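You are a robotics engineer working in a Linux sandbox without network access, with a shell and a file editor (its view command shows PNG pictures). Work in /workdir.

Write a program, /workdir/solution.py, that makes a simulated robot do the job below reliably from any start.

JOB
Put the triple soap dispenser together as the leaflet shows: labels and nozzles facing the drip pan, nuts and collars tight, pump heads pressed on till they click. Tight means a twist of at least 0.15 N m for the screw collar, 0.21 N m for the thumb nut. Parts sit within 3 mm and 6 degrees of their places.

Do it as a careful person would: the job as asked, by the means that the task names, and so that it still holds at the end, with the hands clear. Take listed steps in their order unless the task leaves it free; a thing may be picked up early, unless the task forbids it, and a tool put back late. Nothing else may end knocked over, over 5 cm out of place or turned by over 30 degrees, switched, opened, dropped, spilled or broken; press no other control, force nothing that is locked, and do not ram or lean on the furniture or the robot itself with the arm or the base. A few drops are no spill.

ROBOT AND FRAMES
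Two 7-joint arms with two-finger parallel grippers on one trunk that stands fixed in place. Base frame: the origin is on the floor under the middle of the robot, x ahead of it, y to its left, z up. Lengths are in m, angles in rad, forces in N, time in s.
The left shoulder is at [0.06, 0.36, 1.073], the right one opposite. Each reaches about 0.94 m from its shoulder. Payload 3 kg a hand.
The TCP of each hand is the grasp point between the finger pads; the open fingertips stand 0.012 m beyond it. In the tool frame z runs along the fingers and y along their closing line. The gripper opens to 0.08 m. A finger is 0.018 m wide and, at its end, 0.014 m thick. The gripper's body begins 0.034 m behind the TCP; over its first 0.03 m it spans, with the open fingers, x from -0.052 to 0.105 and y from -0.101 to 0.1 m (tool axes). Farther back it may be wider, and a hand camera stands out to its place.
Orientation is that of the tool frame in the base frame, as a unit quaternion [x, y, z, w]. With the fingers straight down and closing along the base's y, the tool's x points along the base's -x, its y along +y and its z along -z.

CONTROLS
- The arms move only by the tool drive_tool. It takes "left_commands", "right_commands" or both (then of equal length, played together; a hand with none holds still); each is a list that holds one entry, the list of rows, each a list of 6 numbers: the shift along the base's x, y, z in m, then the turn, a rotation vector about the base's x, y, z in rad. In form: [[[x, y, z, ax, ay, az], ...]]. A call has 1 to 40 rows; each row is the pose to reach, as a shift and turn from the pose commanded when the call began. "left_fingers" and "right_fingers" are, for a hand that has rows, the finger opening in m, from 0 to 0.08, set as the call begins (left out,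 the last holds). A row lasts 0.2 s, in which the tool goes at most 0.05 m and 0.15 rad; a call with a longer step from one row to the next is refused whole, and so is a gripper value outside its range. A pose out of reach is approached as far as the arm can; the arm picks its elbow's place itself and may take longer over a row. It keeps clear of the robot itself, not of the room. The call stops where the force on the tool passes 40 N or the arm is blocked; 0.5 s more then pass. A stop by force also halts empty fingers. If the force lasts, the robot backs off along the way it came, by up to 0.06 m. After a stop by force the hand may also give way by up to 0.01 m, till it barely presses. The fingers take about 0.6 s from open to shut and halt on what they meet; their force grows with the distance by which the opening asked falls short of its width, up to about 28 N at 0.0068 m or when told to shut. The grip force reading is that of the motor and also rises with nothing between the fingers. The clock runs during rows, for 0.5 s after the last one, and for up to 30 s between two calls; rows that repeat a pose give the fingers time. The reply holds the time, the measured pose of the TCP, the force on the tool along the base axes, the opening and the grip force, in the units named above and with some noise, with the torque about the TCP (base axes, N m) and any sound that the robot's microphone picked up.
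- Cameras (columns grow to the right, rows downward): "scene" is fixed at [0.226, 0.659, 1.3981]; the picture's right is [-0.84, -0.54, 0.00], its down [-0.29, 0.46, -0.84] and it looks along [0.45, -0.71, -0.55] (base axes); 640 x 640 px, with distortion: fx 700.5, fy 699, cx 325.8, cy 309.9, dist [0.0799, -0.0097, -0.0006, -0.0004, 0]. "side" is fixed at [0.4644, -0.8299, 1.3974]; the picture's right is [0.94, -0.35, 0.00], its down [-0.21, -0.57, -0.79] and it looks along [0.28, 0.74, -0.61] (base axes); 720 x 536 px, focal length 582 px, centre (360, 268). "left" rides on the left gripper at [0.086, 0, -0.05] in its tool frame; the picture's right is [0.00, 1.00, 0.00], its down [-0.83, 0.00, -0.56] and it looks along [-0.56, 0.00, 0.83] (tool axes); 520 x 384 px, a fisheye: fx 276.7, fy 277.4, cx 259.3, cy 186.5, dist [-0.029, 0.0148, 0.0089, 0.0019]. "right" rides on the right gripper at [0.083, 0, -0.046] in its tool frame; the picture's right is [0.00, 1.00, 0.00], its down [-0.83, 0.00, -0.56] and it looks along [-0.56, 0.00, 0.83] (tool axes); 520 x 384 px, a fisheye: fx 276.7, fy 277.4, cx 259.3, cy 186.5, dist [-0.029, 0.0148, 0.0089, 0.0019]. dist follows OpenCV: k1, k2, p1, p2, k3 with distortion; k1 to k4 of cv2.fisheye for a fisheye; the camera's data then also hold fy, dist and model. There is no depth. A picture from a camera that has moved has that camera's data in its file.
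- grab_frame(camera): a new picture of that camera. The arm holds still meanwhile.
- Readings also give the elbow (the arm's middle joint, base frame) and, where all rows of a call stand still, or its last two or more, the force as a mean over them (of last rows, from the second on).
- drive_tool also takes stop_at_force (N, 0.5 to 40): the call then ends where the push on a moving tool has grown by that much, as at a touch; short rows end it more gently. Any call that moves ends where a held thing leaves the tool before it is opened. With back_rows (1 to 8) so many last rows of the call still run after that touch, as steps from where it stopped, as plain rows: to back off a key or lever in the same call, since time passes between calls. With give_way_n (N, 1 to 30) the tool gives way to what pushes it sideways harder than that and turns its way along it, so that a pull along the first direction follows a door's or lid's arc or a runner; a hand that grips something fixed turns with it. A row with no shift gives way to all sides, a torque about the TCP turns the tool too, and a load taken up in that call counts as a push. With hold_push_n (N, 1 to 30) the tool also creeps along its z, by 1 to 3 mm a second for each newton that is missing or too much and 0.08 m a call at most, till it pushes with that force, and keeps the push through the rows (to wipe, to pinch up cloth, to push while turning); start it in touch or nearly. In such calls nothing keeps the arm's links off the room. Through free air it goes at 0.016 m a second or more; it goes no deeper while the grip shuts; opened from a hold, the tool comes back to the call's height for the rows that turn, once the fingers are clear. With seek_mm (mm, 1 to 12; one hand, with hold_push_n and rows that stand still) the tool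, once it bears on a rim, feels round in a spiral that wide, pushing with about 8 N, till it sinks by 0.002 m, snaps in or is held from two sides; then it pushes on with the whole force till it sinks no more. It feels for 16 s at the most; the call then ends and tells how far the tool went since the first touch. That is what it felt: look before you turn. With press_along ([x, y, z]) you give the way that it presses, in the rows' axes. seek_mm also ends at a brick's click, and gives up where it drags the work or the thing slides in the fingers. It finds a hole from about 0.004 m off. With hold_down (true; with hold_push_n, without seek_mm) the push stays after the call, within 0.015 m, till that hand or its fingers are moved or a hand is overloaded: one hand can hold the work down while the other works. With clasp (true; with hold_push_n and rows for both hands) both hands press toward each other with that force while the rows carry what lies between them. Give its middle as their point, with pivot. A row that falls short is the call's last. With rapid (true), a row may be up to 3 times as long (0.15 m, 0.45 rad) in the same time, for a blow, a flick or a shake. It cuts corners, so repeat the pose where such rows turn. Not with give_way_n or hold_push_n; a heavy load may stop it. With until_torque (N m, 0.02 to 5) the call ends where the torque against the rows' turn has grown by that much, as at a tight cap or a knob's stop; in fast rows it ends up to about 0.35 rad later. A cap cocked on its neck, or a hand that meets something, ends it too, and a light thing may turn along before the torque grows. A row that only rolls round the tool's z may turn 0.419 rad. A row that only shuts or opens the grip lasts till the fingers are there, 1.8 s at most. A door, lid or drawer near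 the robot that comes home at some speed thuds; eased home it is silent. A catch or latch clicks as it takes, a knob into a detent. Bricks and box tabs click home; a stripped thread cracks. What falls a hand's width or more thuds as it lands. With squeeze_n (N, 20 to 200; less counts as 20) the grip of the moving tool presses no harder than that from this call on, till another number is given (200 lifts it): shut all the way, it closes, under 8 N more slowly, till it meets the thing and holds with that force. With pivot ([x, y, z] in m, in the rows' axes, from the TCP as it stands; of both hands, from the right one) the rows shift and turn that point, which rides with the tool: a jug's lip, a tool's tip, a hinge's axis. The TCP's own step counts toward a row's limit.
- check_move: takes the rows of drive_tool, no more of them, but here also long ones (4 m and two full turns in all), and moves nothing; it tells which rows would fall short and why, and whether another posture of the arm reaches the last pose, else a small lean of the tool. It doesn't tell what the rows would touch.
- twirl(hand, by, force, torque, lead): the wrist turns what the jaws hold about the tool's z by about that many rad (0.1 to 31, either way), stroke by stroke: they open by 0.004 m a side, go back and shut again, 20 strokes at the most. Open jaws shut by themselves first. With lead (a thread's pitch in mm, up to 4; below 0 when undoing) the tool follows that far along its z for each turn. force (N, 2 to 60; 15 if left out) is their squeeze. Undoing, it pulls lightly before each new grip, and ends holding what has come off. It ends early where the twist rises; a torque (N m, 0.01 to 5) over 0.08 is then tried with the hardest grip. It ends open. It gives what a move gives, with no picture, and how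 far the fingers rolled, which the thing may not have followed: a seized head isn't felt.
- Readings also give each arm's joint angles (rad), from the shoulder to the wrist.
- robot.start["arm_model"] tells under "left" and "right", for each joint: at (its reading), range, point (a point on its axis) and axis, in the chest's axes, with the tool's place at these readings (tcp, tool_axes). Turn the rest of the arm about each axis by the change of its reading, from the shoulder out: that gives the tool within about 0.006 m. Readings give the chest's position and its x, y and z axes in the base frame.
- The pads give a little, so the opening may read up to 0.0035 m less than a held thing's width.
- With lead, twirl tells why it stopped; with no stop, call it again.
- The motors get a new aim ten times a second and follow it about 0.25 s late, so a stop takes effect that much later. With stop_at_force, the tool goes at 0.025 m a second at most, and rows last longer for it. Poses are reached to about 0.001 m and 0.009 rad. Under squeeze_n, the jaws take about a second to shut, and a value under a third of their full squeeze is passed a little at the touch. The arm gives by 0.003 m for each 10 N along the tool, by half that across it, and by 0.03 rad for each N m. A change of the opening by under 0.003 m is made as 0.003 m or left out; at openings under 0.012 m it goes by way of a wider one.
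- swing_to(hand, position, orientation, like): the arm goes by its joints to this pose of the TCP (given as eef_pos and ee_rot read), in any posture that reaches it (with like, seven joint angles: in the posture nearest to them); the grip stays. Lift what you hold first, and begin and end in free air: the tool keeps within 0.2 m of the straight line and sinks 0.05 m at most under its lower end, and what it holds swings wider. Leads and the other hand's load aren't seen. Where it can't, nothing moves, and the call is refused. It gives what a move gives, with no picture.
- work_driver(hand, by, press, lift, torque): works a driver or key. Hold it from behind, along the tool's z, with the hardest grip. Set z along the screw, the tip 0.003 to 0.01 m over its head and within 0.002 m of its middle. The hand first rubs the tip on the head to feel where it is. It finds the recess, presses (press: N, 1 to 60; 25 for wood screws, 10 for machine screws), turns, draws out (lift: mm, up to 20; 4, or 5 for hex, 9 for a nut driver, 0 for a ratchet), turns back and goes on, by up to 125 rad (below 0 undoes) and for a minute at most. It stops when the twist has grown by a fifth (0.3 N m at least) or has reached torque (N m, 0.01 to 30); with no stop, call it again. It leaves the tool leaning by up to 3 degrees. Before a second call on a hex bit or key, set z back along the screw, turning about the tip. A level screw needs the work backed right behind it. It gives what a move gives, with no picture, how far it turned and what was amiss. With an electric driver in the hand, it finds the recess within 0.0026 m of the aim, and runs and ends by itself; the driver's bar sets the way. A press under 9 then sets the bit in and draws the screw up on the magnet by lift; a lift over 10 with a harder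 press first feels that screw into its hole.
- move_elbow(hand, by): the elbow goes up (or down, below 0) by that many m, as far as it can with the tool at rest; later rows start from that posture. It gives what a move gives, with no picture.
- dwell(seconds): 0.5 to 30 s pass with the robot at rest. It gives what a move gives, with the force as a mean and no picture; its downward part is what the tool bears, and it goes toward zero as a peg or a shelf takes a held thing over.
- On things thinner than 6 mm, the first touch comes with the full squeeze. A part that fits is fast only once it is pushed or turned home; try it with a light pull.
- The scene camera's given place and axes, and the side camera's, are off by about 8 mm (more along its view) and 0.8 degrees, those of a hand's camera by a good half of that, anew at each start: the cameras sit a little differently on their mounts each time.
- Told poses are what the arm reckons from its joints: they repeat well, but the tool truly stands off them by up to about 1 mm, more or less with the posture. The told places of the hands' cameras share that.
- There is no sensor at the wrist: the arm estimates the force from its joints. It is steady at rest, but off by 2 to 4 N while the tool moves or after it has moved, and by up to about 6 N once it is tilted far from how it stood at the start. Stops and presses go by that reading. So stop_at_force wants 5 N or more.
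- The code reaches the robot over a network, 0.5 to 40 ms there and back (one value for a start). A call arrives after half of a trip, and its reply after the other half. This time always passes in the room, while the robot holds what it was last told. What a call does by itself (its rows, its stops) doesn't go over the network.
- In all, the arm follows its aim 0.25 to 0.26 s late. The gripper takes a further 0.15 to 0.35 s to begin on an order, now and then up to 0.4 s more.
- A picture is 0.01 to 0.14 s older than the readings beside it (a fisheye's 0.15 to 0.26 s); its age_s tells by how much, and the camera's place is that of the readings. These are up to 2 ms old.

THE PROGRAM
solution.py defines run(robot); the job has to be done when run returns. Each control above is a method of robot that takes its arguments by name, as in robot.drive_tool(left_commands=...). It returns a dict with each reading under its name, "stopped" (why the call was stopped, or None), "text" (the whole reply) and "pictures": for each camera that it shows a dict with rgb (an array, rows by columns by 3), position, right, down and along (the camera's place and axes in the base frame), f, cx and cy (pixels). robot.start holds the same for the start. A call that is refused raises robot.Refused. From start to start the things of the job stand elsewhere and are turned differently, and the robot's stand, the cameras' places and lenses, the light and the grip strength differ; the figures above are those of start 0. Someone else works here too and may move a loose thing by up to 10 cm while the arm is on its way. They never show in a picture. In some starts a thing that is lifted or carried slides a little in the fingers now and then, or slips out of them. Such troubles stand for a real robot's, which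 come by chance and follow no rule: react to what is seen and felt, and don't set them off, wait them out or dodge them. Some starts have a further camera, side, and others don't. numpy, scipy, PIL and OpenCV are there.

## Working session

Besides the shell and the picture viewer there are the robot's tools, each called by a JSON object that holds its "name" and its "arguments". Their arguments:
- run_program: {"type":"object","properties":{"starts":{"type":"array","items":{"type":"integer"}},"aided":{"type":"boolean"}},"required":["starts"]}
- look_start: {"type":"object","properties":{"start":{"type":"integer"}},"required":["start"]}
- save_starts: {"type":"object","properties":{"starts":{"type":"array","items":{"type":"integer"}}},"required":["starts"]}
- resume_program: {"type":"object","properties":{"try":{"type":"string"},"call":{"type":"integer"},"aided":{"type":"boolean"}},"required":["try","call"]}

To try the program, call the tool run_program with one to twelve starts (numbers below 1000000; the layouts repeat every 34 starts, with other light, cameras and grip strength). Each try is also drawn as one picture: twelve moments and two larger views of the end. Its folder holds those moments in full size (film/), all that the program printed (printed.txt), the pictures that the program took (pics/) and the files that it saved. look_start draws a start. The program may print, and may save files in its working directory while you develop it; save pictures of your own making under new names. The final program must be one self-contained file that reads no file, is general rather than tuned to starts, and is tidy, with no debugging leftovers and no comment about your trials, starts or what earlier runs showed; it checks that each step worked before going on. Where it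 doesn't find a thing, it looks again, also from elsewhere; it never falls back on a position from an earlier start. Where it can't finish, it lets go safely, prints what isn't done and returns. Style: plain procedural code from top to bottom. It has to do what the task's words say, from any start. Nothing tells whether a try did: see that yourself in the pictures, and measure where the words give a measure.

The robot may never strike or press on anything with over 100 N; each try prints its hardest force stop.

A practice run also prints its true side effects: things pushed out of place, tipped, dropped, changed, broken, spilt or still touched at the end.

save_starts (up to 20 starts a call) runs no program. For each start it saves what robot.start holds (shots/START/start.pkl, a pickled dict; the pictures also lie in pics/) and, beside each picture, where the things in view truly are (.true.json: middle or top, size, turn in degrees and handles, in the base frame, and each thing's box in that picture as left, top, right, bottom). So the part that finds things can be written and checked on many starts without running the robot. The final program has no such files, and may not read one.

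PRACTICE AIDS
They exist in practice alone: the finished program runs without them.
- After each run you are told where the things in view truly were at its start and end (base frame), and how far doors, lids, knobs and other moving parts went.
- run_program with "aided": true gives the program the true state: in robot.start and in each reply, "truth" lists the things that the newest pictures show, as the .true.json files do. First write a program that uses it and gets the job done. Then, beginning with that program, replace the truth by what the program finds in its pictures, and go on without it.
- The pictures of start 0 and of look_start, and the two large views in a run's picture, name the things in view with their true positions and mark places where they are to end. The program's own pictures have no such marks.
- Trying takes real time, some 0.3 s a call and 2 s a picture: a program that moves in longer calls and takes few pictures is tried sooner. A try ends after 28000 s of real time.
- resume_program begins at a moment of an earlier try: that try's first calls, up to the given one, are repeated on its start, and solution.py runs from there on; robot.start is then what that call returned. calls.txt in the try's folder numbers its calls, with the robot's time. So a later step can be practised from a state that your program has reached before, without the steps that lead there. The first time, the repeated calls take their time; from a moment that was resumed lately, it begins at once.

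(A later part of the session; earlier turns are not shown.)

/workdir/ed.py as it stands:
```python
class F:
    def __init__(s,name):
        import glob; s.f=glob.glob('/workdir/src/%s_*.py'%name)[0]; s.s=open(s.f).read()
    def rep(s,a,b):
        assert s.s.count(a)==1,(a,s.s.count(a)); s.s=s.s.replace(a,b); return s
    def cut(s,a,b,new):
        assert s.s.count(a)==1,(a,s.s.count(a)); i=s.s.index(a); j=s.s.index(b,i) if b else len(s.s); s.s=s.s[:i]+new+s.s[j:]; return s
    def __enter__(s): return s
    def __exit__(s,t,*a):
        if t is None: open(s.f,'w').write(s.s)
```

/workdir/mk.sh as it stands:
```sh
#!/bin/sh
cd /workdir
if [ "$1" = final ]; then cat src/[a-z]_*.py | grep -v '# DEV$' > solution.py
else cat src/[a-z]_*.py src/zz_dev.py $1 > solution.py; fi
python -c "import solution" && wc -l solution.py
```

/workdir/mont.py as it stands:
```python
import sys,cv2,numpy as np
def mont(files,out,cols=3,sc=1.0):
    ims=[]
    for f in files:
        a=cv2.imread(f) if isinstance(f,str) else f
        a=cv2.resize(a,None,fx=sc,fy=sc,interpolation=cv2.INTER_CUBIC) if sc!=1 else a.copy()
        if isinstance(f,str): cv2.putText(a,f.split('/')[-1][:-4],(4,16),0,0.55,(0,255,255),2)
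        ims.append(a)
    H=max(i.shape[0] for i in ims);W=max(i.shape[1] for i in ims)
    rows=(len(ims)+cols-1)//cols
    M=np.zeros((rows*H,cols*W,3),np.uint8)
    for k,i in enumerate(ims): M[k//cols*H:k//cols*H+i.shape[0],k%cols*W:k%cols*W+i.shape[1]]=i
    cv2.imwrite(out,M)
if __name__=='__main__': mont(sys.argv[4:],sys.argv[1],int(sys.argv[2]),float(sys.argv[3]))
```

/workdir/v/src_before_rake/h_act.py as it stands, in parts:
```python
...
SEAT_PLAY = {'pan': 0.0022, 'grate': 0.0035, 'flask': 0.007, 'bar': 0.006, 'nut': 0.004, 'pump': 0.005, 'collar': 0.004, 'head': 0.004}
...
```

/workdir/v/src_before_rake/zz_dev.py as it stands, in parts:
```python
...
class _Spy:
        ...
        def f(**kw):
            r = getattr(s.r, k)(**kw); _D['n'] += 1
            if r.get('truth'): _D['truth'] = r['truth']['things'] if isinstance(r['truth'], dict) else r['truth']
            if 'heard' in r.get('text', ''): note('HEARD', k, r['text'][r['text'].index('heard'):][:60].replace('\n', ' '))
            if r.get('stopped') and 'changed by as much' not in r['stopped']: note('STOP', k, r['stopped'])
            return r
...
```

```bash
cd /workdir; ls runs/031_start70; head -40 runs/031_start70/log.txt | cut -c1-220
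```

```text
calls.txt
film
film.png
log.txt
pics
printed.txt
solution.py
views.pkl
4 t5 first 0.51 [0.768 -0.005 0.749]
23 t31 calibrated [0.765 -0.001 0.746] [0.0016 0.0013 0.0059 -0.0113 0.0066 0.0038]
23 t31 found bar 0.73 TRUTH(err [0.0 -0.8 -2.7] tilt 0/0 dyaw 0)
23 t31 found shampoo 0.52 TRUTH(err [0.2 0.1 -3.3] tilt 90/90 dyaw 17)
23 t31 found conditioner 0.51 TRUTH(err [-0.1 -1.0 -3.4] tilt 90/90 dyaw 67)
23 t31 found body wash 0.39 TRUTH(err [0.1 -0.9 -2.9] tilt 0/0 dyaw -88)
23 t31 found pan 0.49 TRUTH(err [-0.1 -0.7 -2.9] tilt 0/0 dyaw -0)
23 t31 found collar 0.62 TRUTH(err [0.0 -0.8 -2.3] tilt 0/0)
23 t31 found collar 0.61 TRUTH(err [0.1 -0.8 -2.5] tilt 0/0)
23 t31 found collar 0.56 TRUTH(err [-0.1 -0.8 -2.4] tilt 0/0)
29 t54 first 0.79 [0.770 -0.002 0.748]
48 t80 calibrated [0.765 0.000 0.744] [0.0028 -0.0065 -0.0003 0.0026 -0.0020 0.0066]
48 t80 found grate 0.47 TRUTH(err [-0.5 -0.3 -5.5] tilt 0/0 dyaw -0)
48 t80 found head 0.48 TRUTH(err [-0.8 -0.2 -5.4] tilt 0/0 dyaw 0)
48 t80 found head 0.45 TRUTH(err [-0.6 -0.4 -4.5] tilt 0/0 dyaw 1)
48 t80 found head 0.45 TRUTH(err [-0.1 0.1 -4.9] tilt 0/0 dyaw -0)
48 t80 found nut 0.58 TRUTH(err [-0.7 0.1 -5.1] tilt 0/0)
48 t80 found nut 0.53 TRUTH(err [134.4 9.9 -4.5] tilt 0/0)
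53 t104 touch right 0.005894 [0.703 0.000 0.768]
55 t106 touch right 0.005794 [0.703 0.000 0.768]
64 t130 touch left 0.003284 [0.703 -0.001 0.770]
66 t132 touch left 0.003184 [0.703 -0.001 0.770]
83 t155 base 0.69 [-0.140 0.111 -0.012] 0.001161 [0.765 -0.001 0.749]
83 t155 PLAN pan right 6.485e-06 seat [0.000 -0.000 -1.000 0.557 0.121 0.768] [0.000 0.000 -1.000 0.680 -0.001 0.780] 0.0023
91 t173 confirm pan 0.77 0.95 0.65 [-0.130 0.179 0.006] TRUTH(err [-0.602 0.709 0.614] tilt 0/0 dyaw -0)
95 t178 confirm pan 0.59 0.98 0.57 [0.159 -0.376 -0.041] TRUTH(err [-0.443 0.333 0.572] tilt 0/0 dyaw -0)
96 t180 gripped pan 0.0024 0.0023 26.20 [-0.6 -1.4 0.3]
101 t186 MISHAP the pan slipped out of the fingers
118 t207 found pan 0.61 TRUTH(err [-1.7 0.1 1.8] tilt 20/24 dyaw 0)
118 t207 DROP pan 101 2.8 from [-0.062 -0.000 0.055] at [-0.113 0.032 0.019] z0.94 TRUTH(err [-1.7 0.1 1.8] tilt 20/24 dyaw 0)
118 t207 PLAN pan left 1.28 seat [0.318 0.404 -0.858 0.670 0.032 0.786] [0.000 -0.407 -0.914 0.679 0.000 0.781] 0.0023
127 t231 confirm pan 0.54 0.99 0.39 [0.566 -0.586 -0.058] TRUTH(err [-0.6 -1.4 1.5] tilt 20/24 dyaw -0)
131 t236 confirm pan 0.64 0.99 0.53 [0.485 -0.378 -1.019] TRUTH(err [-0.1 -1.8 0.5] tilt 20/24 dyaw -0)
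133 t238 gripped pan 0.0024 0.0023 26.10 [-2.3 -0.4 2.6]
140 t248 held pan 0.67 [-0.690 0.227 -1.076] [-0.147 0.356 0.320] TRUTH(err [-0.0 1.5 -0.6] tilt 0/0 dyaw -0) 0.0024
142 t252 lowered pan 1.88 True [0.0000 0.0000]
146 t256 confirm pan 0.68 1.00 0.63 [-0.4 -1.3 0.3] TRUTH(err [-0.2 -0.0 -2.3] tilt 0/2 dyaw 0)
146 t256 PLAN grate left 0.38 seat [0.004 0.001 -1.000 0.605 -0.115 0.787] [0.000 0.000 -1.000 0.703 -0.002 0.794] 0.0052
152 t268 confirm grate 0.87 0.79 0.50 [0.118 -0.249 -0.032] TRUTH(err [0.2 -1.5 -0.1] tilt 0/0 dyaw 0)
156 t272 confirm grate 0.56 0.82 0.38 [-0.130 0.150 0.117] TRUTH(err [0.0 -1.3 0.0] tilt 0/0 dyaw 0)
```

```bash
cd /workdir; for d in runs/029_* runs/028_* runs/031_*; do echo "$d: $(grep -A4 -h 'lowered pan' $d/log.txt | grep 'confirm pan\|lowered pan\|sought pan' | tail -2 | cut -d' ' -f3- | tr '\n' '|' | cut -c1-200)"; done
```

```text
runs/029_start41: lowered pan 0.40 True [0.0000 0.0000]|confirm pan 0.80 1.00 0.68 [0.420 0.692 0.005] TRUTH(err [0.3 1.3 0.7] tilt 0/0 dyaw -0)|
runs/029_start42: sought pan [-0.0 -1.1 2.6]|sought pan [1.7 0.5 2.0]|
runs/029_start44: lowered pan 0.26 True [0.0000 0.0000]|confirm pan 0.64 1.00 0.65 [-0.605 -0.179 0.064] TRUTH(err [-0.223 0.350 0.373] tilt 0/0 dyaw -0)|
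runs/029_start45: lowered pan 1.11 True [0.0000 0.0000]|confirm pan 0.78 1.00 0.64 [0.877 -0.273 0.026] TRUTH(err [0.633 0.014 0.245] tilt 0/0 dyaw 0)|
runs/029_start47: lowered pan -0.17 True [0.0000 0.0000]|confirm pan 0.82 1.00 0.66 [0.779 0.229 -0.062] TRUTH(err [0.901 0.207 0.642] tilt 0/0 dyaw 0)|
runs/029_start48: lowered pan 0.70 True [0.0000 0.0000]|confirm pan 0.77 1.00 0.65 [0.801 0.097 0.019] TRUTH(err [-0.174 0.008 -0.092] tilt 0/0 dyaw -180)|
runs/029_start49: sought pan [-1.3 -1.4 -0.3]|confirm pan 0.64 0.77 0.42 [-0.432 0.665 0.136] TRUTH(err [0.731 0.328 0.436] tilt 0/0 dyaw 0)|
runs/029_start50: lowered pan 0.05322 True [0.0000 0.0000]|confirm pan 0.73 1.00 0.64 [-0.348 0.237 -0.035] TRUTH(err [-0.589 -0.181 0.258] tilt 0/0 dyaw -0)|
runs/029_start51: sought pan [2.2 -0.7 0.1]|confirm pan 0.66 0.73 0.49 [-1.0 -0.0 -2.2] TRUTH(err [-0.8 -1.6 -1.9] tilt 0/0 dyaw 0)|
runs/029_start58: lowered pan 1.47 True [0.0000 0.0000]|confirm pan 0.61 1.00 0.59 [0.495 0.103 -0.003] TRUTH(err [1.5 -0.3 0.6] tilt 0/0 dyaw 0)|
runs/029_start60: lowered pan 0.42 True [0.0000 0.0000]|confirm pan 0.57 1.00 0.63 [-0.033 -0.567 0.010] TRUTH(err [0.060 -0.570 0.911] tilt 0/0 dyaw 0)|
runs/029_start67: lowered pan 0.98 True [0.0000 0.0000]|confirm pan 0.56 1.00 0.62 [0.041 0.471 0.045] TRUTH(err [0.453 -0.652 -0.057] tilt 0/0 dyaw -0)|
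runs/028_start35: lowered pan 0.74 True [0.0000 0.0000]|confirm pan 0.76 1.00 0.64 [0.609 -0.372 0.017] TRUTH(err [0.6 1.7 -0.1] tilt 0/0 dyaw -0)|
runs/028_start39: 
runs/028_start43: 
runs/028_start46: 
runs/028_start54: lowered pan 0.35 True [0.0000 0.0000]|confirm pan 0.75 1.00 0.61 [0.239 0.232 -0.041] TRUTH(err [0.409 -0.204 0.051] tilt 0/0 dyaw 0)|
runs/028_start55: lowered pan 0.19 True [0.0000 0.0000]|confirm pan 0.79 1.00 0.65 [0.054 0.295 -0.033] TRUTH(err [0.077 0.099 0.062] tilt 0/0 dyaw 0)|
runs/028_start56: 
runs/028_start59: lowered pan 0.61 True [0.0000 0.0000]|confirm pan 0.80 1.00 0.69 [-0.070 -0.125 0.021] TRUTH(err [0.7 -1.4 -0.1] tilt 0/0 dyaw -180)|
runs/028_start63: lowered pan 0.64 True [0.0000 0.0000]|confirm pan 0.84 1.00 0.67 [0.511 -0.179 0.014] TRUTH(err [-0.291 -0.567 -0.174] tilt 0/0 dyaw -0)|
runs/028_start66: sought pan [1.3 -0.8 2.2]|confirm pan 0.47 0.83 0.43 [0.100 0.687 0.371] TRUTH(err [-0.095 -0.233 0.382] tilt 0/0 dyaw 180)|
runs/031_start70: lowered pan 1.88 True [0.0000 0.0000]|confirm pan 0.68 1.00 0.63 [-0.4 -1.3 0.3] TRUTH(err [-0.2 -0.0 -2.3] tilt 0/2 dyaw 0)|
runs/031_start71: lowered pan -0.27 True [0.0000 0.0000]|confirm pan 0.77 1.00 0.64 [-0.017 -0.358 -0.014] TRUTH(err [0.0 1.2 0.4] tilt 0/0 dyaw 0)|
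runs/031_start72: lowered pan 0.06026 True [0.0000 0.0000]|confirm pan 0.80 1.00 0.62 [0.432 0.504 -0.073] TRUTH(err [0.0 1.4 0.2] tilt 0/0 dyaw 180)|
runs/031_start75: sought pan [-1.6 1.8 1.5]|confirm pan 0.59 0.73 0.44 [-0.028 0.575 0.012] TRUTH(err [-0.2 2.2 0.7] tilt 0/0 dyaw -0)|
runs/031_start78: lowered pan 0.95 True [0.0000 0.0000]|confirm pan 0.74 1.00 0.69 [0.326 -0.100 0.050] TRUTH(err [0.375 0.148 0.242] tilt 0/0 dyaw -0)|
runs/031_start81: lowered pan 0.35 True [0.0000 0.0000]|confirm pan 0.72 1.00 0.62 [0.000 -0.169 0.011] TRUTH(err [0.6 2.6 0.2] tilt 0/0 dyaw 0)|
runs/031_start84: lowered pan 0.70 True [0.0000 0.0000]|confirm pan 0.80 1.00 0.71 [0.128 0.214 -0.036] TRUTH(err [1.032 0.664 0.961] tilt 0/0 dyaw 0)|
runs/031_start93: lowered pan 0.001228 True [0.0000 0.0000]|confirm pan 0.90 1.00 0.72 [0.290 0.005 -0.018] TRUTH(err [-0.242 0.648 0.480] tilt 0/0 dyaw 0)|
```

```bash
cd /workdir; cat off.py; sed -n 1,40p t49.py
```

```text
import os; os.path.exists('/workdir/v/o.png') and os.remove('/workdir/v/o.png')
import glob,json,os,pickle,time,sys
src=''.join(open(f).read() for f in sorted(glob.glob('/workdir/src/[a-y]_*.py')))
exec(compile(src,'src','exec'))
np.set_printoptions(suppress=True,linewidth=200,precision=4)
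CAM={'left':np.array([.086,0,-.05]),'right':np.array([.083,0,-.046])}
RC=np.array([[0,1,0],[-.829,0,-.559],[-.559,0,.829]]).T
def loadview(f,width=.08):
    p=json.load(open(f[:-4]+'.json')); p['rgb']=cv2.imread(f)[:,:,::-1].copy(); h=f[:-4].split('_')[-1]
    v=make_view(h,p,None,width); R=v['told'][:3,:3]@RC.T; v['tool']=pose(v['told'][:3,3]-R@CAM[h],R); v['name']=f
    return v
def survey(s):
    return {h:[loadview(f) for f in sorted(glob.glob(f'runs/014_start{s}/pics/*{h}.png'))[1:]] for h in HANDS}
STARTS=[0,2,3,4,11,14,16,19,24,25,28,32]
def truth(s):
    T={}
    for f in glob.glob(f'shots/{s%34}/pics/*.true.json'):
        for t in json.load(open(f))['things']: T[(t['name'],tuple(t['centre']))]=t
    return list(T.values())
def y0of(s): return [t for t in truth(s) if t['name']=='lock bar'][0]['centre'][1]
def draw(view,things,others=(),sc=3,crop=None,found=False):
    a=cv2.resize(view['rgb'][:,:,::-1],None,fx=sc,fy=sc,interpolation=cv2.INTER_CUBIC); allp=[]
    for t in things:
        eye=camera_pose(view)[:3,3]; sp=max(.001,.008*np.linalg.norm(eye-t['pose'][:3,3]))
        S=edge_samples(t['kind'],apply(np.linalg.inv(t['pose']),eye),sp); P=apply(t['pose'],S[:,:3]); P=P[visible(view,P,[*things,*others])]
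        uv=(project(view,P)+.5)*sc-.5; allp.append(uv)
        for q in uv: cv2.circle(a,(int(round(q[0])),int(round(q[1]))),1 if sc>2 else 0,(0,0,255),-1)
    if crop:
        c=allp[0].mean(0) if len(allp[0]) else (0,0); a=cv2.getRectSubPix(a,(crop,crop),(float(round(c[0])),float(round(c[1]))))
    return a
state['mount']={h:np.zeros(6) for h in HANDS}
from mont import mont
KIND={'flask':'flask','pump':'pump','bar':'bar','pan':'pan','grate':'grate','collar':'collar','head':'head','nut':'nut'}
MID={'flask':(0,0,.058),'pump':(0,0,-.035),'bar':(0,0,.003),'pan':(0,0,.009),'grate':(0,0,.014),'collar':(0,0,.0085),'head':(-.02,0,.01),'nut':(0,0,.0085)}
def true_thing(t,dy=np.zeros(3)):
    k=t['name'].split()[-1]; R=turn(UP,np.radians(t['yaw']+90))
    return dict(kind=k,name=t['name'].replace(' flask','') if k=='flask' else k,pose=pose(np.array(t['centre'])-R@MID[k]+dy,R),tilt=t['tilt'])
def setup(s):
    C=pickle.load(open('v/cal2.pkl','rb'))
    for h in HANDS: state['mount'][h]=C[s,h][1]
    return {h:dict(kind='station',pose=C[s,h][2]) for h in HANDS}
def runviews(run):
    V=pickle.load(open(f'runs/{run}/views.pkl','rb')); out={}
    F=sorted((f for f in glob.glob(f"runs/{run}/pics/*.png") if not os.path.basename(f).startswith('000_')),key=lambda f:int(os.path.basename(f).split('_')[0]))
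    if len(F)!=len(V): print('pics',len(F),'views',len(V))
    for e,f in zip(V,F): out[e['n']]=(f,e)
    return out
def at(run,n):
    """loads the state and the view of call n"""
    f,e=runviews(run)[n]; v={k:x for k,x in e['view'].items() if k not in('classes','tones')}
    v['rgb']=cv2.imread(f)[:,:,::-1].copy(); v['smooth']=cv2.GaussianBlur(np.sqrt(np.asarray(v['rgb'],np.float32)+10),(0,0),.7)
    state.update(pickle.loads(e['state'])); return v,e['truth']
def note(*a): print(*a)
def against_truth(p): return ''
_at=at
def at(run,n):
    r=_at(run,n); state.setdefault('leeway',1.0); [(p.setdefault('haunts',[]),p.setdefault('fallen',False)) for p in state['parts']]; state.setdefault('tangled',False)
    if 'station' in state:
        st=state.pop('station'); state['mat']=dict(kind='mat',pose=st['pose']); state['base']=dict(kind='base',pose=st['pose'].copy())
        for p in state['parts']: p['mounted']=p['done']=p['seat'] is not None
    return r
# cases of fallen parts: (run, view numbers, part number)
import pickle,glob,sys
cases=[]
for f in sorted(glob.glob('runs/02[3789]_start*/views.pkl')):
    run=f.split('/')[1]; V=pickle.load(open(f,'rb'))
    found=[(int(l.split()[0]),l.split()) for l in open(f'runs/{run}/log.txt') if ' found ' in l]
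    ns=[e['n'] for e in V]; seen={}
    for n in sorted({n for n,_ in found}):
        if n not in ns or n<70: continue
        i=ns.index(n); st=pickle.loads(V[i]['state'])
        for p in st['parts']:
            if p['lost'] and p.get('fallen') and not p['missing'] and any(m==n and w[3]==p['name'].split()[0] for m,w in found):
                k=p['number']
                if k in seen and n-seen[k]<150: continue
                seen[k]=n; cases.append((run,ns[i-2:i+1],k,p['name']))
pickle.dump(cases,open('v/fallen.pkl','wb'))
import collections; print(len(cases),collections.Counter(c[3] for c in cases))
```

```bash
cd /workdir; cat > e.py <<'EOF'
from ed import F
with F('h') as f:
    f.rep("        if first > SEAT_PLAY[kind]:\n            feel_into_seat", "        if first > (0.0012 if kind == 'pan' else SEAT_PLAY[kind]):\n            feel_into_seat")
    f.rep("tries=12)", "tries=20)")
EOF
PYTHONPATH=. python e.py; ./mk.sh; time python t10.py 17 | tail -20
```

```text
1927 solution.py

== 17 0.0
pan l0>0:0.1 | grat l12>12s:1.5 l0>0:0.4 | park r23>23s:2.1 | body l12>12:0.6 | cond l0>0:0.2 | sham l0>0s:4.1 l55>35s:2.5 l0>0:0.0 (5s)| bar r0>0:0.6 | nut r0>0:0.1 | nut r24>24:1.3 | pump r12>12:0.7 | pump r12>12:0.6 | pump r0>0:0.2 | coll l12>12:0.9 | coll l0>0:0.4 | coll l0>0:0.2 | head r0>0:0.9 | head r12>12:1.0 | head r0>0:1.3 | 
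real	0m19.754s
user	0m17.688s
sys	0m0.100s
```

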